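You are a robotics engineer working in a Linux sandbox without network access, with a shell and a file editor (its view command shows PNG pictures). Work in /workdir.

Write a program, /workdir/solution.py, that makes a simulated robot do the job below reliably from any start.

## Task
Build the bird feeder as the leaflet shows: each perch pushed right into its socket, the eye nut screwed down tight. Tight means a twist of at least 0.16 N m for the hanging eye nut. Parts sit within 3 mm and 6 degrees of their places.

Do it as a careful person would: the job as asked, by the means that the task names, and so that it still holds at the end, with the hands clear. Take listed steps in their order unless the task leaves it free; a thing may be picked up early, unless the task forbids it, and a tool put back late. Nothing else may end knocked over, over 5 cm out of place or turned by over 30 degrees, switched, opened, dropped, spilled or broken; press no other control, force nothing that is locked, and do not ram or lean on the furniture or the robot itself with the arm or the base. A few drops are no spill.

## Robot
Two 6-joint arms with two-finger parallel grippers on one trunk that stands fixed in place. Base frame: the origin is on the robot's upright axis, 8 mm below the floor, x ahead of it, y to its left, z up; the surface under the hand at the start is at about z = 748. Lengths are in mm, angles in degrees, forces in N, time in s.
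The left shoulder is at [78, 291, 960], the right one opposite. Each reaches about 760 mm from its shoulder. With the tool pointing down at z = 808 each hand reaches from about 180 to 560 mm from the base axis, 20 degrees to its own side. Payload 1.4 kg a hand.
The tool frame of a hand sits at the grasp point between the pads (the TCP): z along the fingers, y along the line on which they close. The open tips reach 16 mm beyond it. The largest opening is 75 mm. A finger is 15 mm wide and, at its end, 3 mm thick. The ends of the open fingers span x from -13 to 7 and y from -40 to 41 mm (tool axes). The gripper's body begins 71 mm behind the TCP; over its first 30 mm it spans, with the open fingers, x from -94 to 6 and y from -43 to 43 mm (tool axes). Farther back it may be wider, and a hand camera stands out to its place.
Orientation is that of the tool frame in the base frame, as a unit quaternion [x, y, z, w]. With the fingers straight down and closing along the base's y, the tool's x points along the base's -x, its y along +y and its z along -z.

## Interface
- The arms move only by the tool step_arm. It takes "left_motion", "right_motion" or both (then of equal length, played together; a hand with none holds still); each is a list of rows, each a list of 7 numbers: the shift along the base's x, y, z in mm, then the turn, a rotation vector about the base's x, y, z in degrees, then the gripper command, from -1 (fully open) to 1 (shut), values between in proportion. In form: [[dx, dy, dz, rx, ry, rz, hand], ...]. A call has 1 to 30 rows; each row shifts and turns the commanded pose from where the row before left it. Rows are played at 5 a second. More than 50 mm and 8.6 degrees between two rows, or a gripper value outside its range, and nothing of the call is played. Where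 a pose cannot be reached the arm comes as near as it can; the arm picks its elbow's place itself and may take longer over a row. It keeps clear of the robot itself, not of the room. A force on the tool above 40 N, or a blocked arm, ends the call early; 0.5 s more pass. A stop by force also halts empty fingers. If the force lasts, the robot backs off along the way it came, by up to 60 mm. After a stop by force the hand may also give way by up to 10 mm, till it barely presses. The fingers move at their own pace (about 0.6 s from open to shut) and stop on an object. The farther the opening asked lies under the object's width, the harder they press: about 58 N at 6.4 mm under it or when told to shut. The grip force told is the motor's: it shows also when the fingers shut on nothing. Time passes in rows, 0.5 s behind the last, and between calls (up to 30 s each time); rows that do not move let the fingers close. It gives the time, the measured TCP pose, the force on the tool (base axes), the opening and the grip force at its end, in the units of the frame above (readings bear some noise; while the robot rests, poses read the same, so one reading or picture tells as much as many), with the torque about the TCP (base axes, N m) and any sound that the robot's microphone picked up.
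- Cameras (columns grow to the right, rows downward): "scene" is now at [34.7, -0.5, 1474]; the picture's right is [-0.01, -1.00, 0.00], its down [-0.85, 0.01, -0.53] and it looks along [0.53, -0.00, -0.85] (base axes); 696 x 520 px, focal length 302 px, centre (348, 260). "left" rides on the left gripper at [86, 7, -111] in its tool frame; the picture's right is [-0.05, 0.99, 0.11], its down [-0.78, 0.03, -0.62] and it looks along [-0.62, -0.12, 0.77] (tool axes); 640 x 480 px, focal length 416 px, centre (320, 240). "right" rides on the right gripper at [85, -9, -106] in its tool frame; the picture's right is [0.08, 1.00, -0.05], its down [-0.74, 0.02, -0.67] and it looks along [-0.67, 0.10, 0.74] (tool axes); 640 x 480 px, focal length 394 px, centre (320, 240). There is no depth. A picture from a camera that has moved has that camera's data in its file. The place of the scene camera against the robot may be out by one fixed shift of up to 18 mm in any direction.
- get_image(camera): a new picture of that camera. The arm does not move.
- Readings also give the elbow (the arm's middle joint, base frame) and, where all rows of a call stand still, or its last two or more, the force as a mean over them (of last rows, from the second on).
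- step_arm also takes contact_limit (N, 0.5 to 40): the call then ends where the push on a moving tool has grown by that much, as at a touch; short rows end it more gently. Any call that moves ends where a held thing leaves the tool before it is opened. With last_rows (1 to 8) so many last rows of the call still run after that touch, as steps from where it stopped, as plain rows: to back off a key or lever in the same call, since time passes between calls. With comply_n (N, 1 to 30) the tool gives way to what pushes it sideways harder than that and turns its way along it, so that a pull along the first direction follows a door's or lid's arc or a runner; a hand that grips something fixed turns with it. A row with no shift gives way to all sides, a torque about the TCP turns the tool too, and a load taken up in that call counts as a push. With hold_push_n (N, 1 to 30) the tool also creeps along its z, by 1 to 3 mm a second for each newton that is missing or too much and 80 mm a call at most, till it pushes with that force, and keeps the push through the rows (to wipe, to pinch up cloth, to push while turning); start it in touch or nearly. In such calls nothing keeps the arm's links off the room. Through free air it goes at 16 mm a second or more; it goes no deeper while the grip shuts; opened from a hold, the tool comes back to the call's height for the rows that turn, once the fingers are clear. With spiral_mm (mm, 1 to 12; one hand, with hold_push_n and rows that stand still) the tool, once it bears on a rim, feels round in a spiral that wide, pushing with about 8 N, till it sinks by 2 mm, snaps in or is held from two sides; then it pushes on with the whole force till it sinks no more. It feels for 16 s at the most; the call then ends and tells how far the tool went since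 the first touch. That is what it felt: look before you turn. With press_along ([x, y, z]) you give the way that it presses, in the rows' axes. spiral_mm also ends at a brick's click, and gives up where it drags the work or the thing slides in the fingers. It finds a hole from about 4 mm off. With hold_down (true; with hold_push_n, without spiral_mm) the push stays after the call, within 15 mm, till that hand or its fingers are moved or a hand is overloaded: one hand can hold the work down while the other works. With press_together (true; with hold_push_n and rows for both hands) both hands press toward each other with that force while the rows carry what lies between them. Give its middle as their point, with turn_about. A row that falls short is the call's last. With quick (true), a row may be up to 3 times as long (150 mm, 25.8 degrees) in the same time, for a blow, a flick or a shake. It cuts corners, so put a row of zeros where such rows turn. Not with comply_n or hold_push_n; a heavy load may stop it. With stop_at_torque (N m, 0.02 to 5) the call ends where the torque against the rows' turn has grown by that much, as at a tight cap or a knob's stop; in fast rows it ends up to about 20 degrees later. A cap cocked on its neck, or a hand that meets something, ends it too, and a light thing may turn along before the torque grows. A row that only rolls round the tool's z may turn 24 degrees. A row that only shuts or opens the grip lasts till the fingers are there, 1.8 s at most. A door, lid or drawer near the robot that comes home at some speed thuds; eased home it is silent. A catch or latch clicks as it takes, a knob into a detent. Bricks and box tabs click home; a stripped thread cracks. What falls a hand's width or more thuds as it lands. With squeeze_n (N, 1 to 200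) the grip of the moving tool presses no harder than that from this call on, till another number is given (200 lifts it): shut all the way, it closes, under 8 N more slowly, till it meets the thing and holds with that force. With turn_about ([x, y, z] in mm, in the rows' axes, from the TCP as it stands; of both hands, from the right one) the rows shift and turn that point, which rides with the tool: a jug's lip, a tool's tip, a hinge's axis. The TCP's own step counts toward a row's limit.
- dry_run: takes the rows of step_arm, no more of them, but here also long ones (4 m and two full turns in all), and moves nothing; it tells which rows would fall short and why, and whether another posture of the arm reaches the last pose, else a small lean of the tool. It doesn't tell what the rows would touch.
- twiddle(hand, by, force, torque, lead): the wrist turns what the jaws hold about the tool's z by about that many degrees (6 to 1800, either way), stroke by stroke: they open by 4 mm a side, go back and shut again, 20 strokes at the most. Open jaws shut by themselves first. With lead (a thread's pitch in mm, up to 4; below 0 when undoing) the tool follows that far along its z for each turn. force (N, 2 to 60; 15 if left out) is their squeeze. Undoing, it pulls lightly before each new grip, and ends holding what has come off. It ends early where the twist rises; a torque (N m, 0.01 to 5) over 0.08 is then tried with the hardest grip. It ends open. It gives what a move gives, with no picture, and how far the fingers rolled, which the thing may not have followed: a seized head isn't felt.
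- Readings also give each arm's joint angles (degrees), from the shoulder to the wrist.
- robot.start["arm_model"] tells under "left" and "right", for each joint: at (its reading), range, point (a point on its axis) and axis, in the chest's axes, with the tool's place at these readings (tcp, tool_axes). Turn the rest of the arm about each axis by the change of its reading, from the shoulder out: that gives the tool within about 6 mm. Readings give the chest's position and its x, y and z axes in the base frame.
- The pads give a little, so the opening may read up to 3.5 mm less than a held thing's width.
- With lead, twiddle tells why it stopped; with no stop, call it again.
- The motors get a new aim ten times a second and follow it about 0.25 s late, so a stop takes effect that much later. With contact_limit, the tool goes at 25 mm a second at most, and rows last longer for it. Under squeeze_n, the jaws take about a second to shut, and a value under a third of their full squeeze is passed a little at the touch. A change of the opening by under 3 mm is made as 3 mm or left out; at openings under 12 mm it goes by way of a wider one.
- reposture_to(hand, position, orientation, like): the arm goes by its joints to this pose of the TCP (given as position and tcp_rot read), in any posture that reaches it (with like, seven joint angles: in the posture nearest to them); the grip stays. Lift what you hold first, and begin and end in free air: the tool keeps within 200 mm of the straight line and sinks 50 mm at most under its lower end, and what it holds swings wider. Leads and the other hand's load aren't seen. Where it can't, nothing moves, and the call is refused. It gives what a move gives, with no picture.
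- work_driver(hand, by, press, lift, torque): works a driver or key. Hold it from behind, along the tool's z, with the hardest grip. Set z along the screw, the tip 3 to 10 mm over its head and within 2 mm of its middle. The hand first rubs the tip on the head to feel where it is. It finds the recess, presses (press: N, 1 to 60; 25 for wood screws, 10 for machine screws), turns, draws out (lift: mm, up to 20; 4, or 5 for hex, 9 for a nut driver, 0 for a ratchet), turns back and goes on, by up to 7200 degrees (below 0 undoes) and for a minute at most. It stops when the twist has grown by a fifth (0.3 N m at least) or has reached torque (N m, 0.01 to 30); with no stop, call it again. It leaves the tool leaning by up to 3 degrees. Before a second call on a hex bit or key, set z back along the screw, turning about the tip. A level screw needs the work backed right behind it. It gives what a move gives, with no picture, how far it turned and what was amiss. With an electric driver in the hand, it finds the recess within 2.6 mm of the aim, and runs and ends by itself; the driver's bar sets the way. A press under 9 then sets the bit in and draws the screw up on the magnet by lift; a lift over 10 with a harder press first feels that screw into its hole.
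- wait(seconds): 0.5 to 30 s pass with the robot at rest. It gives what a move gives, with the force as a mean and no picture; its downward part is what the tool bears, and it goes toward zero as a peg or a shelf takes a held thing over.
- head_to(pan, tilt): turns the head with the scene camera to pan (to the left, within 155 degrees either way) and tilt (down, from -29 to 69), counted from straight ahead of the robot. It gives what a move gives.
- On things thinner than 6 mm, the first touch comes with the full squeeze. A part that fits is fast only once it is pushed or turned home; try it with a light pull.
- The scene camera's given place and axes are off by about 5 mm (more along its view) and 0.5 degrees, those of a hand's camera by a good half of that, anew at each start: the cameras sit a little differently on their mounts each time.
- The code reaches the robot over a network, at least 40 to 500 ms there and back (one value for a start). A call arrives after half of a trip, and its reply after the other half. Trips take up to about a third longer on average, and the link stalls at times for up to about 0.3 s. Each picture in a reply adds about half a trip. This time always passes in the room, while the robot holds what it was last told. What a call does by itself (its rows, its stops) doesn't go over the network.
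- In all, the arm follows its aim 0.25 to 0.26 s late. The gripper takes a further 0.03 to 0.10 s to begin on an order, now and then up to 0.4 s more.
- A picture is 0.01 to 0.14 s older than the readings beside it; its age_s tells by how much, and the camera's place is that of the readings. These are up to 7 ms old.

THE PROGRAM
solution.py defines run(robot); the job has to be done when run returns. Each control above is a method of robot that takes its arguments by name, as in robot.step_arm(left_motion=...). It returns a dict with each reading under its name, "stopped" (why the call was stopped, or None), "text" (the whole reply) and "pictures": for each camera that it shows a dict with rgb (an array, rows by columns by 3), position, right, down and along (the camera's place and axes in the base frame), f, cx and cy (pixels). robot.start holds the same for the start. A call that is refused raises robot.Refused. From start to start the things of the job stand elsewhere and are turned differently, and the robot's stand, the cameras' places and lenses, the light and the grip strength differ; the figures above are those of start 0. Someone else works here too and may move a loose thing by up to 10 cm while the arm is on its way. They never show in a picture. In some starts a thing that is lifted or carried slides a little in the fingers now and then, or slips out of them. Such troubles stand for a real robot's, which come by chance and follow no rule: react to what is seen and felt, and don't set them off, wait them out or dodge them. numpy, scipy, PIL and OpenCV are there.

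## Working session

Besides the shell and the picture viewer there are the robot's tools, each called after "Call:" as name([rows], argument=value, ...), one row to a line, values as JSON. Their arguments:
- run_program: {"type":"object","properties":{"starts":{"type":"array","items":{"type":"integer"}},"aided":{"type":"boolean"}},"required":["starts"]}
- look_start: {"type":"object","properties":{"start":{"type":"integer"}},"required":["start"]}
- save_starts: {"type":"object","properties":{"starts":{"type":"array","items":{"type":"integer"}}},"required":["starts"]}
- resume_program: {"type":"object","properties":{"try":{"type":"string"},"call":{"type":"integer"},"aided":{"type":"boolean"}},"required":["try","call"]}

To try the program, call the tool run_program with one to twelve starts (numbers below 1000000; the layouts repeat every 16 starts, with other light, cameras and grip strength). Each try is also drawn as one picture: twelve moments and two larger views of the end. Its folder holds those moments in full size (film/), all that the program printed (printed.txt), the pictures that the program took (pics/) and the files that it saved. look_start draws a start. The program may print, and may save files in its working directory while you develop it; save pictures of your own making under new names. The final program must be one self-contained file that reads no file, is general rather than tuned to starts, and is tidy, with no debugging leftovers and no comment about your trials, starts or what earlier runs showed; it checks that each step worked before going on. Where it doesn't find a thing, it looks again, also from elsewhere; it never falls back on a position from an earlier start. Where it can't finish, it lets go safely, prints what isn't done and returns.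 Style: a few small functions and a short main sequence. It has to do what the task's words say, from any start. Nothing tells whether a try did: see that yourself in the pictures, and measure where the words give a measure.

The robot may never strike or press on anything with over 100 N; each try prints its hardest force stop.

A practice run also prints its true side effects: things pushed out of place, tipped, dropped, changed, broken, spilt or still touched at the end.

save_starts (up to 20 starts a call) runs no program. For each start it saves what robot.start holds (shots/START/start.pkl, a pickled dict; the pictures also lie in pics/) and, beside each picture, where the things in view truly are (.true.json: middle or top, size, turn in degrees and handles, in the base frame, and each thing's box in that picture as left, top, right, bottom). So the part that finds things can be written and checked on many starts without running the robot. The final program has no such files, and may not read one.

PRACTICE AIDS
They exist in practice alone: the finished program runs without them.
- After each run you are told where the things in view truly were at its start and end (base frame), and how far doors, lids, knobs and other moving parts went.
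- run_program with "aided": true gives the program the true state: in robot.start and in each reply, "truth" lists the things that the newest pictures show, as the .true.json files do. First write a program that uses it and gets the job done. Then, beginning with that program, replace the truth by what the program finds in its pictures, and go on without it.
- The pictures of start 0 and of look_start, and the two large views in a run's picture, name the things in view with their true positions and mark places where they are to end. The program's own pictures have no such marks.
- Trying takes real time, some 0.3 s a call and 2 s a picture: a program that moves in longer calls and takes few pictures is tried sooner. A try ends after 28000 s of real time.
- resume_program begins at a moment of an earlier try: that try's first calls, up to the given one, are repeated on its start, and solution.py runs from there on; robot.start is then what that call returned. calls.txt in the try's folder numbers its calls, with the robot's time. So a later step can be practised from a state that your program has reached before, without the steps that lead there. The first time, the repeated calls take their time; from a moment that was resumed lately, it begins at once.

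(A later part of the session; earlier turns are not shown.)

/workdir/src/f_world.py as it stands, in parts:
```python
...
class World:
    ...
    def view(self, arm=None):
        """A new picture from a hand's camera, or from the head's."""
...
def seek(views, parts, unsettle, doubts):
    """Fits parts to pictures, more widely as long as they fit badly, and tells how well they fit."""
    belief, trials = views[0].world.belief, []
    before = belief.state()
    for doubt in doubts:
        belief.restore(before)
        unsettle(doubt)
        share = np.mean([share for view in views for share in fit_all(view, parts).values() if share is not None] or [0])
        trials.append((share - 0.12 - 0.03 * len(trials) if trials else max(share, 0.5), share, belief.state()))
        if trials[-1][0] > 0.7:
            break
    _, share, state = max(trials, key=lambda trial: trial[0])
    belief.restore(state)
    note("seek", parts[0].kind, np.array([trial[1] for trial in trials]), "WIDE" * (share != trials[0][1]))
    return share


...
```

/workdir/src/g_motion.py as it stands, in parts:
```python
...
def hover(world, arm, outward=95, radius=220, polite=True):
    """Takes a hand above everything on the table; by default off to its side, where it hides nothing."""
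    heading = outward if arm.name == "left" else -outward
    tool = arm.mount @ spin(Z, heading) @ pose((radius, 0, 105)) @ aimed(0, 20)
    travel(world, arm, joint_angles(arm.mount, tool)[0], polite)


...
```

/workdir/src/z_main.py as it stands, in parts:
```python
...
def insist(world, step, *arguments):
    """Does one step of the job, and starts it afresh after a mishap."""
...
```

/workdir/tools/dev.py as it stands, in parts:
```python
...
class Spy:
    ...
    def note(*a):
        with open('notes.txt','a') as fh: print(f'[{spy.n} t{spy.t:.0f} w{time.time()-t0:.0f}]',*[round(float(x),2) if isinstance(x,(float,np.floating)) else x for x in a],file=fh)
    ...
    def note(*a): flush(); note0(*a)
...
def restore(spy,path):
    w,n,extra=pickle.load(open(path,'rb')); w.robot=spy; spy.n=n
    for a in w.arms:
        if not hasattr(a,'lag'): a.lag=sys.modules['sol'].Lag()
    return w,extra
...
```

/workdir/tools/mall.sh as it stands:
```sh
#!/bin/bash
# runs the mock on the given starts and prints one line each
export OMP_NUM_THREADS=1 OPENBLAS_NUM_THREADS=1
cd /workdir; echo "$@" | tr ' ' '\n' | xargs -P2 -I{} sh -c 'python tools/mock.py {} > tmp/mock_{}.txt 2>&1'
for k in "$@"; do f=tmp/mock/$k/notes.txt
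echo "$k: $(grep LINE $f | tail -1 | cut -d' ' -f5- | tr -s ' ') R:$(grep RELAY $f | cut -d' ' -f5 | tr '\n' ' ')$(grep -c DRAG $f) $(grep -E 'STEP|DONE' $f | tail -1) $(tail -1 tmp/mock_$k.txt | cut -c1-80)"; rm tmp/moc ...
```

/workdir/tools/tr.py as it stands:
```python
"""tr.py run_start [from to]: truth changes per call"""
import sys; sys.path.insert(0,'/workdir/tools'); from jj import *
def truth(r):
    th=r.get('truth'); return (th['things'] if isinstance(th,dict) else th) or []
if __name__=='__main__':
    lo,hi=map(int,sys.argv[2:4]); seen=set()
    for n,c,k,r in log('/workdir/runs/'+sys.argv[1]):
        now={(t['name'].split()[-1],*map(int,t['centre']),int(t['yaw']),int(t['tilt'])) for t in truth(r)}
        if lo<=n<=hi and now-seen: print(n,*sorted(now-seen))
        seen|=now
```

```bash
cd /workdir && cat src/e_vision.py src/l_detect.py; cat tools/aid.py; cat tools/dev.py
```

```text
# ---------------------------------------------------------------- fitting parts to pictures

GAMMA = 1.6
EDGE_COLOURS = np.array([(0.2, 0.3, 0.1), (-1.5, 1.5, 0), (0, 1, -1)], np.float32)


def sample(image, pixels):
    pixels = pixels.astype(np.float32)
    return cv2.remap(image, pixels[..., 0], pixels[..., 1], cv2.INTER_LINEAR, borderMode=cv2.BORDER_REPLICATE)


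class View:
    """A picture, the camera that took it, and where the robot blocks the sight."""

    def __init__(self, world, picture, camera):
        self.world, self.camera, self.rgb = world, camera, picture["rgb"]
        self.focal, self.centre = picture["f"], np.array([picture["cx"], picture["cy"]]) - 0.5
        self.light = cv2.GaussianBlur(self.rgb.astype(np.float32) ** GAMMA, (0, 0), 0.7)
        self.robot_depth = self.draw_robot()

    def project(self, local):
        return local[..., :2] / np.maximum(local[..., 2:], 1) * self.focal + self.centre

    def draw_robot(self):
        depth = np.full(self.rgb.shape[:2], np.inf, np.float32)
        eye, outlines = inv(self.camera.pose()), []
        for arm in self.world.arms:
            pieces = arm.pieces(arm.joints, arm.opening)
            for hull, frame in pieces[:5] if arm.camera is self.camera else pieces:
                corners = apply(eye @ frame, hull.corners)
                if corners[:, 2].max() > 20:
                    outlines.append((corners[:, 2].min(), self.project(corners).clip(-3000, 3000)))
        for near, pixels in sorted(outlines, key=lambda outline: -outline[0]):
            cv2.fillConvexPoly(depth, cv2.convexHull(pixels.astype(np.int32)), float(near))
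        return cv2.erode(depth, np.ones((9, 9), np.uint8))

    def edges(self, part):
        """The rows of the part's edges that should show in this picture."""
        camera, shape = self.camera.pose(), part.shape()
        eye = apply(inv(shape), origin(camera))
        step = np.clip(4 * norm(eye - CLOUDS[part.kind], axis=1).min() / self.focal, 1.2, 5)
        rows = np.vstack([solid.edges(eye, step) for solid in SHAPES[part.kind]])
        local = apply(inv(camera) @ shape, rows[:, :3])
        pixels = self.project(local)
        keep = (local[:, 2] > 40) & (pixels > 4).all(1) & (pixels < np.array(self.rgb.shape[1::-1]) - 5).all(1)
        if not (part.kind == "perch" and part.parent is self.camera.parent):
            keep[keep] = self.robot_depth[tuple(pixels[keep, ::-1].astype(int).T)] > local[keep, 2]
        for other in self.world.parts:
            if keep.any() and (other.kind != "tube" or other is part):
                back = inv(other.shape())
                for solid in SHAPES[other.kind]:
                    keep[keep] = ~solid.hides(apply(back @ shape, rows[keep, :3]), apply(back, origin(camera)))
        return rows[keep]

    def outline(self, part, rows):
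        """Pixels, outward normals and pixel motion (per shift, turn and growth of the part) of edge rows."""
        shape = inv(self.camera.pose()) @ part.shape()
        local, scale = apply(shape, rows[:, :3]), self.world.scale
        optics = np.concatenate([np.tile(np.eye(2), (len(rows), 1, 1)), -(local[:, :2] / local[:, 2:])[..., None]], 2)
        moves = optics * self.focal / local[:, 2, None, None] @ shape[:3, :3]
        tangents, outward = (np.einsum("nij,nj->ni", moves, rows[:, k:k + 3]) for k in (3, 6))
        normals = unit(tangents[:, ::-1] * (1, -1))
        normals *= np.where((normals * outward).sum(1, keepdims=True) < 0, -1, 1)
        motion = [moves / scale, np.cross(rows[:, None, :3], moves) * RAD, moves @ rows[:, :3, None] / scale]
        return self.project(local), normals, np.concatenate(motion, 2)

    def profiles(self, pixels, normals, reach):
        """Edge strength along each normal, at half-pixel steps from -reach to reach."""
        steps = np.arange(-reach - 0.5, reach + 0.6, 0.5)
        line = pixels[:, None] + steps[:, None] * normals[:, None]
        sideways = normals[:, None, ::-1] * (1, -1)
        light = np.mean([sample(self.light, line + offset * sideways) for offset in (-1.5, 0, 1.5)], 0)
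        level = (cv2.blur(light, (35, 1)) ** (1 / GAMMA) + 15) ** GAMMA
        return norm((light[:, 2:] - light[:, :-2]) / level[:, 1:-1] @ EDGE_COLOURS.T, axis=2) / GAMMA

    def match(self, pixels, normals, reach):
        """The offset to the best edge near each pixel, and the trust in it."""
        strength = self.profiles(pixels, normals, reach + 1)
        steps = np.arange(-reach - 0.5, reach + 0.6, 0.5)
        before, middle, after = strength[:, :-2], strength[:, 1:-1], strength[:, 2:]
        peaks = ((middle >= before) & (middle > after)) * middle
        best = np.arange(len(pixels)), (np.minimum(peaks, 0.12) * np.exp(-(steps / reach) ** 2)).argmax(1)
        bend = np.minimum(before - 2 * middle + after, -1e-9)[best]
        offsets = steps[best[1]] + np.clip(0.25 * (before - after)[best] / bend, -0.5, 0.5)
        return offsets, np.clip(peaks[best] / 0.04 - 0.4, 0, 1)

    def contrast(self, pixels, normals, width):
        """How evenly the inside of each outline differs in colour from its outside."""
        free = np.isinf(self.robot_depth).astype(np.float32)[..., None]
        tones = np.log(self.rgb.astype(np.float32) + 12)
        tones = np.dstack([tones - 0.7 * tones.mean(2, keepdims=True), free]) * free
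        size = int(width) * 2 + 1
        blurred = cv2.blur(tones, (size, size))
        inner, outer = (sample(blurred, pixels + side * width * normals) for side in (-1, 1))
        steps = inner[..., :3] * outer[..., 3:] - outer[..., :3] * inner[..., 3:]
        return norm((steps / (norm(steps, axis=-1, keepdims=True) + 0.2)).mean(1), axis=-1)


def relative_jacobian(view, part):
    """How shift, turn and growth of a part against a camera depend on the belief."""
    motion = inv(adjoint(part.pose())) @ (part.jacobian() - view.camera.jacobian())
    return np.vstack([motion, np.eye(motion.shape[1])[view.world.growth]])


def search(view, part, rows, jacobian):
    """Tries poses all over the part's uncertainty and moves the mean to the one that fits best."""
    belief, rng = view.world.belief, view.world.rng
    values, vectors = np.linalg.eigh(jacobian @ belief.cov @ jacobian.T)
    root = vectors * np.sqrt(np.maximum(values, 0))
    pixels, normals, motion = view.outline(part, rows[::len(rows) // 150 + 1])
    motion = motion @ root
    across = np.einsum("ni,nij->nj", normals, motion)
    stiffness, axes = np.linalg.eigh(across.T @ across / len(across))
    spread = np.sqrt(np.maximum(stiffness, 1e-9))
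    best, blur = np.zeros(7), 1.3 * spread.max()
    while blur > 0.8:
        steps = (rng.normal(size=(900, 7)) * np.minimum(1.3, blur / spread)) @ axes.T
        tries = best + np.vstack([np.zeros(7), steps])
        if blur > 9 and part.kind != "perch" and np.ptp(pixels, axis=0).min() > 25:
            rim = rows[::len(rows) // 150 + 1, 9] > 0
            shifted = pixels[rim] + np.einsum("nij,kj->kni", motion[rim], tries)
            scores = view.contrast(shifted, normals[rim], blur / 4)
        else:
            reach = int(3 * blur + 2)
            strength = np.minimum(view.profiles(pixels + motion @ best, normals, reach), 0.1) * 10
            strength = cv2.GaussianBlur(strength.astype(np.float32), (0, 1), max(blur / 3, 0.8))
            columns = np.rint(2 * ((tries - best) @ across.T + reach)).astype(int).clip(0, 4 * reach)
            scores = strength[np.arange(len(pixels)), columns].mean(1)
        best = tries[(scores * (1 - 0.006 * (tries ** 2).sum(1))).argmax()]
        blur /= 2
    belief.mean = belief.mean + belief.cov @ jacobian.T @ np.linalg.pinv(root, 1e-5).T @ best


def refine(view, part, rows, jacobian, prior):
    """Pulls the part's edges onto the picture's. Gives the information gained and the share that fits.

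    Blur may swell or shrink a silhouette by a part of a pixel, which is fitted along."""
    belief, swelling = view.world.belief, 0
    for reach in (3, 2, 2, 2):
        pixels, normals, motion = view.outline(part, rows)
        offsets, trust = view.match(pixels, normals, reach)
        misfits = offsets - swelling * rows[:, 9]
        weights = trust / (1 + (misfits / (0.3 * reach)) ** 2)
        weights *= 6 * min(1, 25 / (weights.sum() + 1e-9))
        slopes = np.c_[np.einsum("ni,nij->nj", normals, motion), rows[:, 9]]
        normal, pulls = slopes.T @ (slopes * weights[:, None]), slopes.T @ (weights * offsets)
        coupling, before = normal[:7, 7] / (normal[7, 7] + 10), belief.mean
        information, pull = normal[:7, :7] - np.outer(coupling, normal[7, :7]), pulls[:7] - coupling * pulls[7]
        belief.mean = prior + belief.gain(jacobian, information) @ (pull + information @ jacobian @ (before - prior))
        swelling = pulls[7] / (normal[7, 7] + 10) - coupling @ jacobian @ (belief.mean - before)
    return information, np.average((abs(misfits) < 1) * trust, weights=(1 + 2 * rows[:, 9]) * (0.5 + trust))


def fit(view, part):
    """Updates the belief from one part in one picture, and gives the share of its edges that fit.

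    None: it is out of sight. 0: it is not where it was expected."""
    belief, prior = view.world.belief, view.world.belief.mean
    rows = view.edges(part)
    if rows[:, 9].sum() < 20:
        return None
    jacobian = relative_jacobian(view, part)
    search(view, part, rows, jacobian)
    rows = view.edges(part)
    if rows[:, 9].sum() >= 20:
        information, share = refine(view, part, rows, jacobian, prior)
        step = jacobian @ (belief.mean - prior)
        surprise = step @ np.linalg.pinv(jacobian @ belief.cov @ jacobian.T, 1e-10) @ step
        trace(view, part, rows, share, surprise)
        if share > 0.5 and surprise < 40:
            belief.tighten(jacobian, information)
            return share
    belief.mean = prior
    return 0


def fit_all(view, parts):
    """The shares that fit gives for several parts. As a false first fit misleads the rest, other orders are tried too."""
    belief, trials = view.world.belief, []
    before, order = belief.state(), list(parts)
    for _ in range(3):
        belief.restore(before)
        shares = dict.fromkeys(parts) | {part: fit(view, part) for part in order}
        order = [part for part in order if shares[part] is not None]
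        trials.append((sum(shares[part] for part in order), shares, belief.state()))
        if all(shares[part] > 0.74 for part in order):
            break
        order = order[1:] + order[:1]
    _, shares, state = max(trials, key=lambda trial: trial[0])
    belief.restore(state)
    trace_all(view, shares, len(trials))
    return shares


# ---------------------------------------------------------------- finding loose parts

# Weights on log RGB that give about 1 for a part against the table, the least that they give,
# and the range of the part's brightness against the table.
TINTS = {"base": ((-2, 2, 0), 0.4, -9, 0.1), "roof": ((-2, 2, 0), 0.4, -9, 0.1), "ring": ((-2, 2, 0), 0.4, -9, -0.25),
         "lid": ((1.6, -1.6, 0), 0.42, -9, 0), "cone": ((0.7, 1, -1.7), -0.1, -0.2, 9), "tube": ((-3, -0.4, 3), 0.3, -0.45, 9),
         "nut": ((1.2, 1, -2.2), 0.1, -9, 0.15), "perch": ((0, 0.7, 0.7), 0, -0.5, 9)}
ODDNESS = np.float32([(-6.6, 6.6, 0), (1.65, 1.65, -3.3), (0, 2.3, 0)])


def stances(world, kind):
    """The poses in which a part can rest on the table at its origin; the usual one comes first."""
    return lying(world, kind)[None]


def centroid(polygon):
    moments = cv2.moments(polygon)
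    return np.array([moments["m10"], moments["m01"]]) / (moments["m00"] + 1e-9)


def overlap(first, second, excused=0):
    common = cv2.intersectConvexConvex(first, second)[0]
    return common / max(cv2.contourArea(first) + cv2.contourArea(second) - common - excused, common + 1e-9)


class Scan:
    """A view seen as patches that stand out from the table, whose grain is taken out of the picture."""

    def __init__(self, view):
        self.view, self.world, self.camera = view, view.world, view.camera.pose()
        self.plane = np.r_[np.c_[view.focal * np.eye(2), view.centre], [Z]] @ (inv(self.camera) @ self.world.table.pose())[:3, [0, 1, 3]]
        tones, free = np.log(cv2.GaussianBlur(view.rgb.astype(np.float32), (0, 0), 0.8) + 8), self.open_to_sight()
        spots = box(np.arange(200, 800, 7), np.arange(-600, 601, 7), [1])
        spots = spots[(spots @ self.world.area.T).max(1) < 40]
        spots = spots[sample(np.pad(np.float32(free[1:-1, 1:-1]), 1), self.pixels(spots[None]))[0] > 0.9]
        self.tones = None
        if len(spots) > 60:
            tones -= np.median(sample(tones, self.pixels(spots[None]))[0], 0)
            self.table = norm(np.diff(tones), axis=2) < 0.25
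            if self.world.grain is None:
                self.world.grain = self.grain(tones, spots)
            self.tones = tones - self.bare_table(tones, free & self.table & (tones[..., 1] > -0.35))
            self.oddness = np.sqrt(cv2.GaussianBlur(((self.tones @ ODDNESS.T) ** 2).sum(2), (0, 0), 0.8))
            self.backdrop = cv2.dilate(self.wider_than(np.uint8(self.oddness > 0.35), 65), np.ones((3, 3), np.uint8)) > 0

    def pixels(self, spots):
        image = spots @ self.plane.T
        return image[..., :2] / np.maximum(image[..., 2:], 1e-3)

    def grain(self, tones, spots):
        """The direction in which the table's colour changes least."""
        ways = spin(Z, np.arange(0, 180, 0.5))[:, None, :3, 0]
        ahead, behind = (sample(tones, self.pixels(spots + length * ways)) for length in (12, -12))
        return ways[np.minimum(norm(ahead - behind, axis=2), 0.15).mean(1).argmin(), 0]

    def bare_table(self, tones, bare):
        """The table's own colour at each pixel: the mean of the bare table along the grain."""
        layers = np.dstack([tones, bare]) * bare[..., None]
        total = sum(cv2.warpPerspective(layers, self.plane @ (np.eye(3) + np.outer(length * self.world.grain, Z)) @ inv(self.plane),
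                                        bare.shape[::-1]) for length in np.r_[-75:-20:10, 25:80:10])
        return total[..., :3] / (total[..., 3:] + 0.2)

    def silhouette(self, kind, place):
        cloud = CLOUDS[kind][CLOUDS[kind][:, 2] < (12 if kind == "base" else 99)] * self.world.scale
        return cv2.convexHull(self.view.project(apply(inv(self.camera) @ place, cloud)).clip(-3000, 3000).astype(np.float32))

    def filled(self, polygon, growth=0):
        mask = cv2.fillConvexPoly(np.zeros(self.view.rgb.shape[:2], np.uint8), np.rint(polygon).astype(np.int32), 1)
        return cv2.dilate(mask, np.ones((2 * growth + 1,) * 2, np.uint8)) > 0

    def open_to_sight(self, *ignore):
        """The pixels that neither the robot nor a known part covers."""
        covered = [self.filled(self.silhouette(part.kind, part.pose()), 1) for part in self.world.parts if part not in ignore]
        return np.isinf(self.view.robot_depth) & ~np.any(covered, 0)

    def wider_than(self, cue, width):
        """What is left of a cue where things narrower than so many millimetres are taken out."""
        size = int(width * self.view.focal / (origin(self.camera)[2] - self.world.level)) | 1
        return cv2.morphologyEx(cue, cv2.MORPH_OPEN, np.ones((size, size), np.uint8))

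    def likeness(self, kind):
        likeness = self.tones @ np.float32(TINTS[kind][0])
        return likeness - self.wider_than(likeness, 12) if kind == "perch" else likeness

    def presence(self, part):
        """How well a part stands out where it is believed to be; None if that can't be seen."""
        polygon = self.silhouette(part.kind, part.pose())
        inside, around = (self.filled(polygon, growth) & self.open_to_sight(part) for growth in (0, 7))
        if self.tones is None or inside.sum() < 0.7 * cv2.contourArea(polygon) + 5 or around.sum() < inside.sum() + 20:
            return None
        return max(np.clip(cue[inside], 0, 1).mean() - np.clip(np.median(cue[around & ~inside]), 0, 1)
                   for cue in (self.likeness(part.kind), self.oddness))

    def on_plane(self, pixel, height):
        ray = self.camera[:3, :3] @ np.r_[(pixel - self.view.centre) / self.view.focal, 1]
        return origin(self.camera) + ray * (self.world.level + height - origin(self.camera)[2]) / min(ray[2], -1e-3)

    def patches(self, kind):
        """The outlines and the strength of patches that have about a part's colour and size and lie on the table."""
        likeness, free, (_, least, darkest, brightest) = self.likeness(kind), self.open_to_sight(), TINTS[kind]
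        cues = likeness, likeness * ~self.backdrop, self.oddness, self.oddness * ~self.backdrop
        for mask in [cue > level for cue in cues for level in (0.25, 0.37, 0.55, 0.8, 1.1)]:
            for contour in cv2.findContours(np.uint8(mask & free), cv2.RETR_LIST, cv2.CHAIN_APPROX_SIMPLE)[0]:
                if cv2.contourArea(contour, oriented=True) > -12:
                    continue
                polygon = cv2.convexHull(np.float32(contour + [(0.5, 0), (-0.5, 0), (0, 0.5), (0, -0.5)]).reshape(-1, 2))
                spot = self.on_plane(centroid(polygon), 15)
                expected = self.silhouette(kind, pose(spot - 15 * Z) @ lying(self.world, kind))
                if 180 < spot[0] < 900 and abs(spot[1]) < 700 and 0.35 < cv2.contourArea(polygon) / (cv2.contourArea(expected) + 1) < 2.2:
                    inside, around = self.filled(polygon), self.filled(polygon, 6) & ~self.filled(polygon, 2)
                    strength = min(likeness[inside].mean(), 1)
                    if (strength > least and darkest < np.median(self.tones[inside, 1]) < brightest
                            and free[inside].mean() > 0.8 and self.table[around].mean() > 0.4):
                        yield polygon, strength

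    def covers(self, kind, polygon, lift):
        """Poses, so high over the table, in which a part lies centred on a patch."""
        for stance in stances(self.world, kind):
            height = apply(stance, CLOUDS[kind])[:, 2].clip(0, 58).mean() + lift
            spot = self.on_plane(centroid(polygon), height)
            for yaw in {"ring": range(0, 180, 10), "perch": range(0, 180, 5), "nut": range(0, 360, 15)}.get(kind, [0]):
                place = pose(spot + (lift - height) * Z, yaw * Z) @ stance
                yield pose(spot - self.on_plane(centroid(self.silhouette(kind, place)), height)) @ place

    def completed(self, kind, polygon, place):
        """The best overlap with a patch, and the pose for it, if the rest of the part may lie where it can't be made out."""
        blind, trials = (self.backdrop | ~self.open_to_sight()) & ~self.filled(polygon), []
        for shifted in pose(box(range(-14, 15, 7), range(-14, 15, 7), [0])) @ place:
            silhouette = self.silhouette(kind, shifted)
            trials.append((overlap(polygon, silhouette, 0.7 * np.count_nonzero(blind & self.filled(silhouette))), shifted))
        return max(trials, key=lambda trial: trial[0])

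    def candidates(self, kind):
        """For the best patches, a score and the pose in which a part covers them best."""
        found, best = [], []
        for polygon, strength in self.patches(kind):
            bonus = (0.5 if kind == "perch" else 0.3) * strength
            for place in self.covers(kind, polygon, 11.7 * (kind == "perch" and strength > 0.5)):
                found.append((overlap(polygon, self.silhouette(kind, place)) + bonus, bonus, polygon, place))
        for score, bonus, polygon, place in sorted(found, key=lambda entry: -entry[0]):
            if score > 0.65 and len(best) < 6 and all(norm(origin(place) - origin(other)) > 20 for _, other in best):
                score, place = self.completed(kind, polygon, place)
                best.append((score + bonus, place))
        return best


def in_row(world, place, others):
    """Whether another perch lies beside this place, as they do on their rest."""
    return any(abs(local[0, 0]) > 0.94 and abs(local[0, 3]) < 20 and abs(abs(local[1, 3]) - 36) < 8
               for local in [inv(place) @ other for other in others + [perch.pose() for perch in world.loose("perch")]])


def sighted(view, part, place):
    """Tells the belief that a part lies on the table in the direction in which a camera sees this place."""
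    part.lay(place, 4)
    part.scatter(100)
    ray = unit(apply(inv(place), origin(view.camera.pose())))
    view.world.belief.tighten(relative_jacobian(view, part)[:3], (np.eye(3) - np.outer(ray, ray)) / 12)


def detect(view, part, standard):
    """Searches a picture for a missing part. It is taken to be at the best patch, if that is up to the standard."""
    world, scan, trials = view.world, Scan(view), []
    before, candidates = world.belief.state(), scan.candidates(part.kind) if scan.tones is not None else []
    for score, place in candidates:
        if part.kind == "perch" and not in_row(world, place, [other for _, other in candidates]):
            score -= 0.3
        sighted(view, part, place)
        world.parts.append(part)
        trials.append((score + (fit(view, part) or 0), part.nominal, world.belief.state()))
        trace_trial(view, part, score, trials[-1][0] - score)
        world.parts.remove(part)
        world.belief.restore(before)
    score, part.nominal, state = max(trials, key=lambda trial: trial[0], default=(0, part.nominal, None))
    if score > standard:
        world.belief.restore(state)
        part.scatter(3, 6)
        world.missing.remove(part)
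        world.parts.append(part)
        note("found", part.kind, score, origin(part.pose()))


"""truth-based stand-in for scan; used by the mock only"""
def truth_pose(w,t):
    k=dev.KIND[t['name']]; c=np.array(t['centre'],float); s=w.scale
    if k=='perch': return pose(c,(0,0,t['yaw']))
    if k=='nut': return pose(c,(0,0,t['yaw']))@spin(X,106)@slide(Z,-22*s)
    return pose([*c[:2],t['foot_top_z'][0]],(0,0,t['yaw']))
def scan(w,arm,standard):
    th=w.robot.r.th; w.grain=spin(Z,wrap([t for t in th if t['name']=='perch rest'][0]['yaw'],90)+90)[:3,0]
    for part in list(w.missing):
        for t in th:
            if dev.KIND.get(t['name'])!=part.kind: continue
            T=truth_pose(w,t)
            if any(p.kind==part.kind and norm(origin(p.pose())-origin(T))<22 for p in w.parts): continue
            part.lay(T,1); w.missing.remove(part); w.parts.append(part); break
"""development loader: executes src/*.py into one module 'sol' (picklable)"""
import sys,glob,types,pickle,os
def source(upto='z'):
    return ''.join(open(f).read() for f in sorted(glob.glob('/workdir/src/[a-z]_*.py')) if os.path.basename(f)[0]<=upto)
def load():
    m=types.ModuleType('sol'); sys.modules['sol']=m; m.trace=m.trace_trial=m.trace_all=lambda *a:None; m.note=lambda *a,**k:None
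    for f in sorted(glob.glob('/workdir/src/[a-z]_*.py')): exec(compile(open(f).read(),f,'exec'),m.__dict__)
    return m
KIND={'feeder base':'base','seed cone':'cone','port ring':'ring','seed tube':'tube','tube lid':'lid','rain roof':'roof','wooden perch':'perch','hanging eye nut':'nut'}
ORDER=['base','roof','ring','lid','cone','tube','nut','perch']
def things(start):
    import json; seen={}
    for c in('scene','left','right'):
        for t in json.load(open(f'/workdir/shots/{start}/pics/000_{c}.true.json'))['things']: seen[t['name'],tuple(t['centre'])]=t
    return list(seen.values())
def seed(S,w,th,noise=0,sig=3):
    import numpy as np
    base=[t for t in th if t['name']=='feeder base'][0]; s=base['size'][2]/247; z0=base['foot_top_z'][0]; dz=w.level-z0
    for k in ORDER:
        for t in th:
            if KIND.get(t['name'])!=k: continue
            c=np.array(t['centre'],float)+[*w.rng.normal(size=2)*noise,dz]; sp=[sig,sig,.05,.02,.02,0]
            T=S.pose([*c[:2],w.level],(0,0,t['yaw']))
            if k=='ring': sp[5]=5
            if k=='perch': T=S.pose(c,(0,0,t['yaw'])); sp=[sig,sig,1.5,0,.5,4]
            if k=='nut': T=S.pose(c,(0,0,t['yaw']))@S.spin(S.X,106)@S.slide(S.Z,-22*s); sp=[sig,1,sig,3,6,3]
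            w.parts.append(S.Part(w,k,T,sp))
def overlay(S,view,part,rows,im=None,k=2):
    import cv2,numpy as np
    if im is None:
        im=view.rgb.copy(); e=cv2.morphologyEx(np.isfinite(view.robot_depth).astype(np.uint8),cv2.MORPH_GRADIENT,np.ones((2,2),np.uint8)); im[e>0]=(255,128,0)
        im=cv2.resize(im,None,fx=k,fy=k,interpolation=cv2.INTER_CUBIC)
    if part is not None and len(rows):
        px,n,_=view.outline(part,rows); d,t=view.match(px,n,2)
        for u,a,b in zip(px,d,t): cv2.circle(im,tuple(np.rint((u+.5)*k-.5).astype(int)),1,(0,255,255) if abs(a)<1 and b>.3 else (255,0,255),-1)
    return im
def dots(view,px,ok,im=None,k=2):
    import cv2,numpy as np
    if im is None: im=overlay(None,view,None,[])
    for u,a in zip(px,ok): cv2.circle(im,tuple(np.rint((u+.5)*k-.5).astype(int)),1,(0,255,255) if a else (255,0,255),-1)
    return im
class Spy:
    """wraps the robot: numbers calls, logs replies"""
    def __init__(s,robot,n0=0): s.r=robot; s.start=robot.start; s.Refused=robot.Refused; s.n=n0; s.last=robot.start; s.t=0; s.truth={}; s.w0=__import__("time").time(); s.cap=6000
    def __getattr__(s,name):
        def f(**k):
            import time
            if time.time()-s.w0>s.cap: raise SystemError('dev cap')
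            r=getattr(s.r,name)(**k); s.n+=1
            if 'left_position' in r: s.last=r; s.t=r.get('t',0)
            s.any=r
            with open('log.pkl','ab') as fh: pickle.dump((s.n,name,k,{a:(b if a!='pictures' else {c:{x:y for x,y in p.items() if x!='rgb'} for c,p in b.items()}) for a,b in r.items()}),fh)
            return r
        return f
def rig(S,robot,draw=True):
    import numpy as np,cv2,time
    np.set_printoptions(suppress=True,linewidth=200,precision=2)
    spy=Spy(robot); t0=time.time()
    def note(*a):
        with open('notes.txt','a') as fh: print(f'[{spy.n} t{spy.t:.0f} w{time.time()-t0:.0f}]',*[round(float(x),2) if isinstance(x,(float,np.floating)) else x for x in a],file=fh)
    cur={}; note0=note
    def flush():
        for v,c in list(cur.items()):
            del cur[v]; note0(f'  look{v.n}',v.name,' '.join(c['txt']))
            if draw:
                im=None
                for part,(px,ok) in c['rows'].items(): im=dots(v,px,ok,im)
                if im is not None: cv2.imwrite(f'o{v.n:04d}.jpg',im[...,::-1],[1,85])
    def note(*a): flush(); note0(*a)
    last={}
    def trace(view,part,rows,share,sur):
        px,n,_=view.outline(part,rows); d,t=view.match(px,n,2); last.setdefault((view.n,part),[]).append((share,sur,px,(abs(d)<1)&(t>.3)))
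    def trace_all(view,shares,count):
        c=cur.setdefault(view,dict(txt=[],rows={}))
        for part,s in shares.items():
            L=last.get((view.n,part))
            if s is None or not L: continue
            share,sur,px,ok=min(L,key=lambda e:abs(e[0]-s)) if s else max(L,key=lambda e:e[0])
            c['txt'].append(f'{part.kind}:{share:.2f}/{sur:.0f}'.replace(':0.',':.')+'!'*(not s)); c['rows'][part]=px,ok
        for k in [k for k in last if k[0]<view.n-3]: del last[k]
    S.trace_all=trace_all
    view0=S.World.view
    def view(w,arm=None):
        v=view0(w,arm); v.n,v.name=spy.n,arm.name if arm else 'scene'
        if draw:
            import zlib; w.robot=None
            with open('views.pkl','ab') as fh: pickle.dump((v.n,v.name,zlib.compress(pickle.dumps(w),1)),fh)
            w.robot=spy
        return v
    S.note,S.trace,S.World.view=note,trace,view
    return spy
def checkpoint(w,name,**extra):
    spy=w.robot; w.robot=None
    with open(f'ck_{name}.pkl','wb') as fh: pickle.dump((w,spy.n,extra),fh)
    w.robot=spy; sys.modules['sol'].note('CHECKPOINT',name,'call',spy.n)
def restore(spy,path):
    w,n,extra=pickle.load(open(path,'rb')); w.robot=spy; spy.n=n
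    for a in w.arms:
        if not hasattr(a,'lag'): a.lag=sys.modules['sol'].Lag()
    return w,extra
def topdown(S,w,ghost=(),k=.45):
    """top view: x up, y left"""
    import cv2,numpy as np
    im=np.full((int(950*k),int(1500*k),3),255,np.uint8); f=lambda p:np.c_[(750-p[:,1])*k,(950-p[:,0])*k].astype(np.int32)
    for q in f(w.fixtures): cv2.circle(im,tuple(q),1,(150,150,150),-1)
    col=dict(base=(0,100,0),roof=(0,170,0),ring=(0,60,0),lid=(0,0,220),cone=(0,200,220),tube=(220,180,120),nut=(0,120,200),perch=(40,70,140))
    for p in w.parts: cv2.fillConvexPoly(im,cv2.convexHull(f(p.cloud())),col[p.kind])
    for a,q,c in [(a,a.joints,(0,0,0)) for a in w.arms]+[(a,q,(255,0,255)) for a,q in ghost]:
        for h,fr in a.pieces(q,a.opening): cv2.polylines(im,[cv2.convexHull(f(S.apply(fr,h.corners)))],True,c,1)
    return im
```

```bash
cd /workdir && sed -i 's/"WIDE" \* (share != trials\[0\]\[1\])/"WIDE" * int(share != trials[0][1])/' src/f_world.py && tools/mall.sh 0 1 2 3
```

```text
0: 90 [3 3 1 0 0 0 2 1 5 6 5 0 0 0 0 3 2 2] R:nut 0 [558 t1077 w27] DONE 
1: 100 [3 3 3 3 3 0 0 4 7 4 7 7 5 3 3 3 3 3] R:nut 0 [541 t1071 w18] DONE 
2: 10 [3 3 3 0 0 0 0 2 2 0 0 0 0 2 0 1 2 3] R:perch nut 0 [554 t1109 w16] DONE 
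3: 100 [2 3 0 0 0 0 0 3 4 4 6 6 3 1 0 1 2 2] R:nut 0 [547 t1069 w22] DONE 
```

```bash
cd /workdir && tools/mall.sh 4 5 6 7 8 9 10 11 12 13 14 15; ls runs | tail -8; grep CHECKPOINT runs/034_start25/notes.txt; cat tools/nut.py; ls tmp | head -50
```

```text
4: 140 [0 0 0 0 0 0 0 3 0 0 1 0 0 2 4 3 0 0] R:nut 0 [528 t1001 w18] DONE 
5: 100 [3 2 2 2 2 2 2 3 2 1 3 3 0 0 0 0 3 3] R:nut 0 [543 t1042 w16] DONE 
6: 100 [3 3 3 3 0 0 0 3 3 4 8 6 5 2 1 3 3 3] R:nut 0 [534 t1023 w18] DONE 
7: 70 [3 3 2 1 0 0 4 5 3 0 3 0 0 0 3 3 3 3] R:nut 0 [539 t1034 w17] DONE 
8: 90 [2 2 2 0 0 2 5 5 6 6 1 0 0 0 0 0 3 3] R:tube nut 0 [555 t1063 w17] DONE 
9: 100 [0 0 0 0 0 0 0 0 0 2 4 0 0 0 0 0 2 1] R:tube 0 [529 t1017 w13] DONE 
10: 170 [3 3 3 0 0 0 0 0 2 1 1 0 3 2 0 1 3 3] R:ring nut 0 [549 t1095 w19] DONE 
11: 110 [0 0 2 3 0 0 0 4 1 3 3 4 2 0 0 0 0 0] R:0 [515 t985 w13] DONE 
12: 60 [3 2 2 2 2 2 4 2 0 0 1 0 0 0 0 2 3 3] R:0 [527 t1029 w15] DONE 
13: 90 [2 3 3 2 0 0 4 5 5 5 5 5 3 0 0 3 2 3] R:0 [509 t951 w15] DONE 
14: 110 [0 0 2 3 0 0 0 0 0 1 1 4 3 3 0 0 0 0] R:nut 0 [528 t994 w15] DONE 
15: 90 [0 0 3 4 2 0 0 0 0 5 4 0 3 2 0 0 0 0] R:nut 1 [544 t1051 w15] DONE 
033_start98
033_start99
034_start16
034_start17
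034_start18
034_start19
034_start25
034_start31
[30 t57 w57] CHECKPOINT finding_the_parts call 30
[30 t57 w57] CHECKPOINT mapping_the_table call 30
[30 t57 w60] CHECKPOINT making_room_round_the_base call 30
[82 t171 w189] CHECKPOINT cone call 82
[124 t264 w301] CHECKPOINT lower_ring call 124
[174 t358 w443] CHECKPOINT first_perch call 174
[231 t475 w615] CHECKPOINT second_perch call 231
[279 t582 w777] CHECKPOINT lower_tube call 279
[328 t685 w891] CHECKPOINT upper_ring call 328
[376 t788 w1090] CHECKPOINT third_perch call 376
[423 t878 w1303] CHECKPOINT fourth_perch call 423
[423 t878 w1303] CHECKPOINT lining_up_the_perches call 423
[477 t1001 w1464] CHECKPOINT upper_tube call 477
[525 t1108 w1604] CHECKPOINT lid call 525
[558 t1176 w1684] CHECKPOINT roof call 558
[586 t1236 w1760] CHECKPOINT eye_nut call 586
"""nut.py run start..: the firm strokes: true turn of nut against base, base turn, nut height, reading, opening"""
import sys; sys.path.insert(0,'/workdir/tools'); from refit import *
from tr import truth
for st in sys.argv[2:]:
    d=f'/workdir/runs/{sys.argv[1]}_start{st}'; N=notes(d); T={}; cur={}; tot=None
    for n,c,k,r in log(d):
        for t in truth(r): cur[t['name']]=t
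        if 'hanging eye nut' in cur and 'feeder base' in cur:
            rel=cur['hanging eye nut']['yaw']-cur['feeder base']['yaw']; tot=rel if tot is None else tot+S.wrap(rel-tot); T[n]=tot,cur['feeder base']['yaw']
    print('\nSTART',st); S0=[n for n,t in N if t.startswith('STROKE')]; end=T[max(T)] if T else None
    for n,t in N:
        if n>=S0[-4:][0] and t.startswith('STROKE'): print('\n ',S0.index(n),t,end=' ')
        if n>=S0[-3:][0] and t.startswith('twist'):
            a=t.split(); print(f'{T[n][0]-end[0]:.0f}/{T[n][1]-end[1]:.0f}:' if T else '',a[2].replace('0.','.'),sep='',end=' ')
b0.txt
b1.txt
col.py
col0.pkl
col1.pkl
col2.py
dr.py
dt.py
dt0.pkl
dt1.pkl
dt2.py
dt3.py
e.py
e0.txt
e1.txt
e2e.py
exp_full.py
exp_survey.py
fm.py
gr.py
leaf.png
ln.py
m.png
m0.png
m1.png
mock
o00.png
o01.png
o02.png
o03.png
o04.png
o05.png
o06.png
o07.png
o08.png
o09.png
o10.png
o11.png
o12.png
o13.png
o14.png
o15.png
o16.png
o17.png
o18.png
o19.png
o20.png
o21.png
o22.png
o23.png
```

```bash
cd /workdir && cat > exp.py <<'E'
def experiment(robot):
    w,_=dev.restore(robot,'/workdir/runs/034_start25/ck_eye_nut.pkl'); w.retries=0
    insist(w,screw_down)
    for arm in w.arms: hover(w,arm)
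    for arm in w.arms+[None]: w.view(arm)
    note('DONE'); print('DONE')
E
```

```text
(no output)
```

Call:
resume_program(try="034_start25", call=586, aided=true)

```text
start 25: the program ran to its end; ended at 1677 s after 210 calls; force stops 0; side effects: none; picture: runs/035_start25/film.png
truly, at the start (base frame, mm): feeder base middle [607.0, -66.0, 869.0], turned 177.0 degrees; seed cone middle [458.0, 197.0, 764.0], turned 119.0 degrees; port ring middle [586.0, 106.0, 776.0], turned 92.0 degrees; wooden perch middle [357.0, -230.0, 762.0], turned -94.0 degrees; wooden perch middle [394.0, -232.0, 762.0], turned -94.0 degrees; seed tube middle [425.0, 69.0, 772.0], turned 18.0 degrees; port ring middle [651.0, 257.0, 776.0], turned -111.0 degrees; wooden perch middle [431.0, -235.0, 762.0], turned -91.0 degrees; wooden perch middle [469.0, -237.0, 762.0], turned -94.0 degrees; seed tube middle [493.0, 344.0, 772.0], turned 63.0 degrees; tube lid middle [439.0, -128.0, 759.0], turned 166.0 degrees; rain roof middle [583.0, -257.0, 765.0], turned -98.0 degrees; hanging eye nut middle [461.0, -367.0, 755.0], turned -15.0 degrees; perch rest middle [413.0, -233.0, 754.0], turned -94.0 degrees
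truly, at the end (base frame, mm): feeder base middle [616.0, -46.0, 869.0], turned 148.0 degrees; port ring middle [616.0, -46.0, 781.0], turned 69.0 degrees; wooden perch middle [638.0, 13.0, 766.0], turned -109.0 degrees; wooden perch middle [593.0, -105.0, 766.0], turned -111.0 degrees; seed tube middle [616.0, -46.0, 827.0], turned 16.0 degrees; port ring middle [616.0, -46.0, 873.0], turned 71.0 degrees; wooden perch middle [636.0, 13.0, 859.0], turned -108.0 degrees; wooden perch middle [595.0, -106.0, 859.0], turned -109.0 degrees; rain roof middle [616.0, -46.0, 961.0], turned -137.0 degrees; hanging eye nut middle [616.0, -46.0, 1001.0], turned 130.0 degrees
DONE
```

```bash
cd /workdir && python tools/nut.py 035 25; echo; grep -E "STROKE|gap|twist|TROUBLE" runs/035_start25/notes.txt | cut -c1-110 | tail -70
```

```text
START 25

  18 STROKE 101.72 29.8 
  19 STROKE 23.39 5.5 65/29:.2 59/29:.14 52/29:.2 47/28:.33 44/25:.19 39/24:.23 34/22:.25 32/19:.18 28/17:.29 24/15:.25 21/12:.28 18/10:.29 
  20 STROKE 95.85 29.5 15/10:.4 14/10:.32 11/9:.33 10/9:.11 10/9:.02 10/9:-.17 
  21 STROKE 145.35 28.5 6/6:.38 4/3:.58 1/0:.48 
[586 t0 w0] STROKES [-22.4   18.    12.41  72.  ]
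[591 t1250 w12] gap 5.09
[594 t1264 w30] STROKE 154.31 6.0
[600 t1272 w66] gap 4.65
[604 t1287 w83] STROKE 101.5 29.5
[610 t1295 w116] gap 4.66
[613 t1308 w132] STROKE 29.24 6.0
[619 t1315 w164] gap 4.48
[621 t1324 w177] STROKE 101.19 30.0
[627 t1332 w210] gap 4.45
[629 t1342 w222] STROKE 25.35 6.0
[635 t1349 w250] gap 4.13
[639 t1365 w269] STROKE 102.03 30.0
[645 t1373 w299] gap 3.93
[647 t1383 w314] STROKE 23.73 6.0
[653 t1390 w342] gap 3.64
[655 t1399 w356] STROKE 101.74 29.8
[661 t1406 w385] gap 3.55
[665 t1423 w403] STROKE 24.72 5.8
[671 t1430 w428] gap 3.3
[674 t1443 w442] STROKE 102.14 30.0
[680 t1450 w468] gap 3.15
[682 t1460 w480] STROKE 21.37 6.0
[688 t1467 w504] gap 2.9
[690 t1476 w516] STROKE 101.69 29.8
[696 t1484 w541] gap 2.68
[699 t1497 w556] STROKE 24.81 6.0
[705 t1504 w581] gap 2.45
[707 t1513 w595] STROKE 102.04 30.0
[713 t1521 w622] gap 2.3
[715 t1531 w636] STROKE 18.97 5.8
[721 t1538 w662] gap 1.93
[723 t1547 w674] STROKE 101.7 30.0
[729 t1555 w702] gap 1.68
[731 t1565 w716] STROKE 23.38 5.8
[737 t1572 w742] gap 1.34
[739 t1581 w756] STROKE 101.72 29.8
[747 t1603 w796] STROKE 23.39 5.5
[750 t1606 w809] twist 42.06 0.2 5.5 0.08 [ 0.9 -0.5 14.3]
[751 t1607 w814] twist 35.51 0.14 5.5 0.06 [ 0.7 -0.1 15.6]
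[752 t1609 w820] twist 28.96 0.2 5.5 0.14 [ 1.3  0.  15.7]
[753 t1610 w826] twist 22.41 0.33 5.5 0.29 [-4.3 -2.6 13.2]
[754 t1612 w831] twist 15.86 0.19 5.5 0.19 [-4.7 -2.  17.4]
[755 t1613 w837] twist 9.31 0.23 5.5 0.26 [-4.3 -2.8 16.3]
[756 t1614 w842] twist 2.76 0.25 5.5 0.3 [-6.7 -2.9 15.2]
[757 t1616 w848] twist -3.8 0.18 5.5 0.26 [-1.6 -0.5 16.3]
[758 t1617 w853] twist -10.35 0.29 5.5 0.4 [-6.5 -2.5 14.8]
[759 t1618 w859] twist -16.9 0.25 5.5 0.38 [-2.9 -0.5 16. ]
[760 t1620 w865] twist -23.45 0.28 5.5 0.42 [-2.6 -0.8 15.3]
[761 t1621 w870] twist -30.0 0.29 5.8 0.45 [-2.5 -0.1 15.6]
[765 t1625 w881] gap 1.04
[767 t1633 w888] STROKE 95.85 29.5
[770 t1636 w899] twist 65.2 0.4 29.5 0.24 [ 4.1  0.7 14. ]
[771 t1637 w903] twist 58.4 0.32 29.5 0.16 [ 2.2  1.4 15.4]
[772 t1639 w908] twist 51.6 0.33 29.5 0.2 [-1.7 -0.4 13.6]
[773 t1640 w912] twist 44.8 0.11 29.0 0.02 [ 0.8  1.2 14.3]
[774 t1641 w917] twist 38.0 0.02 28.0 -0.04 [ 1.2  1.7 13.7]
[775 t1643 w923] twist 31.2 -0.17 26.5 -0.21 [ 2.1  1.  13.6]
[779 t1646 w933] gap 1.29
[781 t1653 w939] STROKE 145.35 28.5
[784 t1657 w950] twist 65.2 0.38 28.5 0.2 [ 1.4  0.6 14.4]
[785 t1658 w955] twist 58.4 0.58 28.5 0.43 [ 4.  -0.9 14.6]
[786 t1659 w959] twist 51.6 0.48 28.5 0.36 [ 1.  -0.3 14.5]
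[790 t1662 w969] gap 0.55
```

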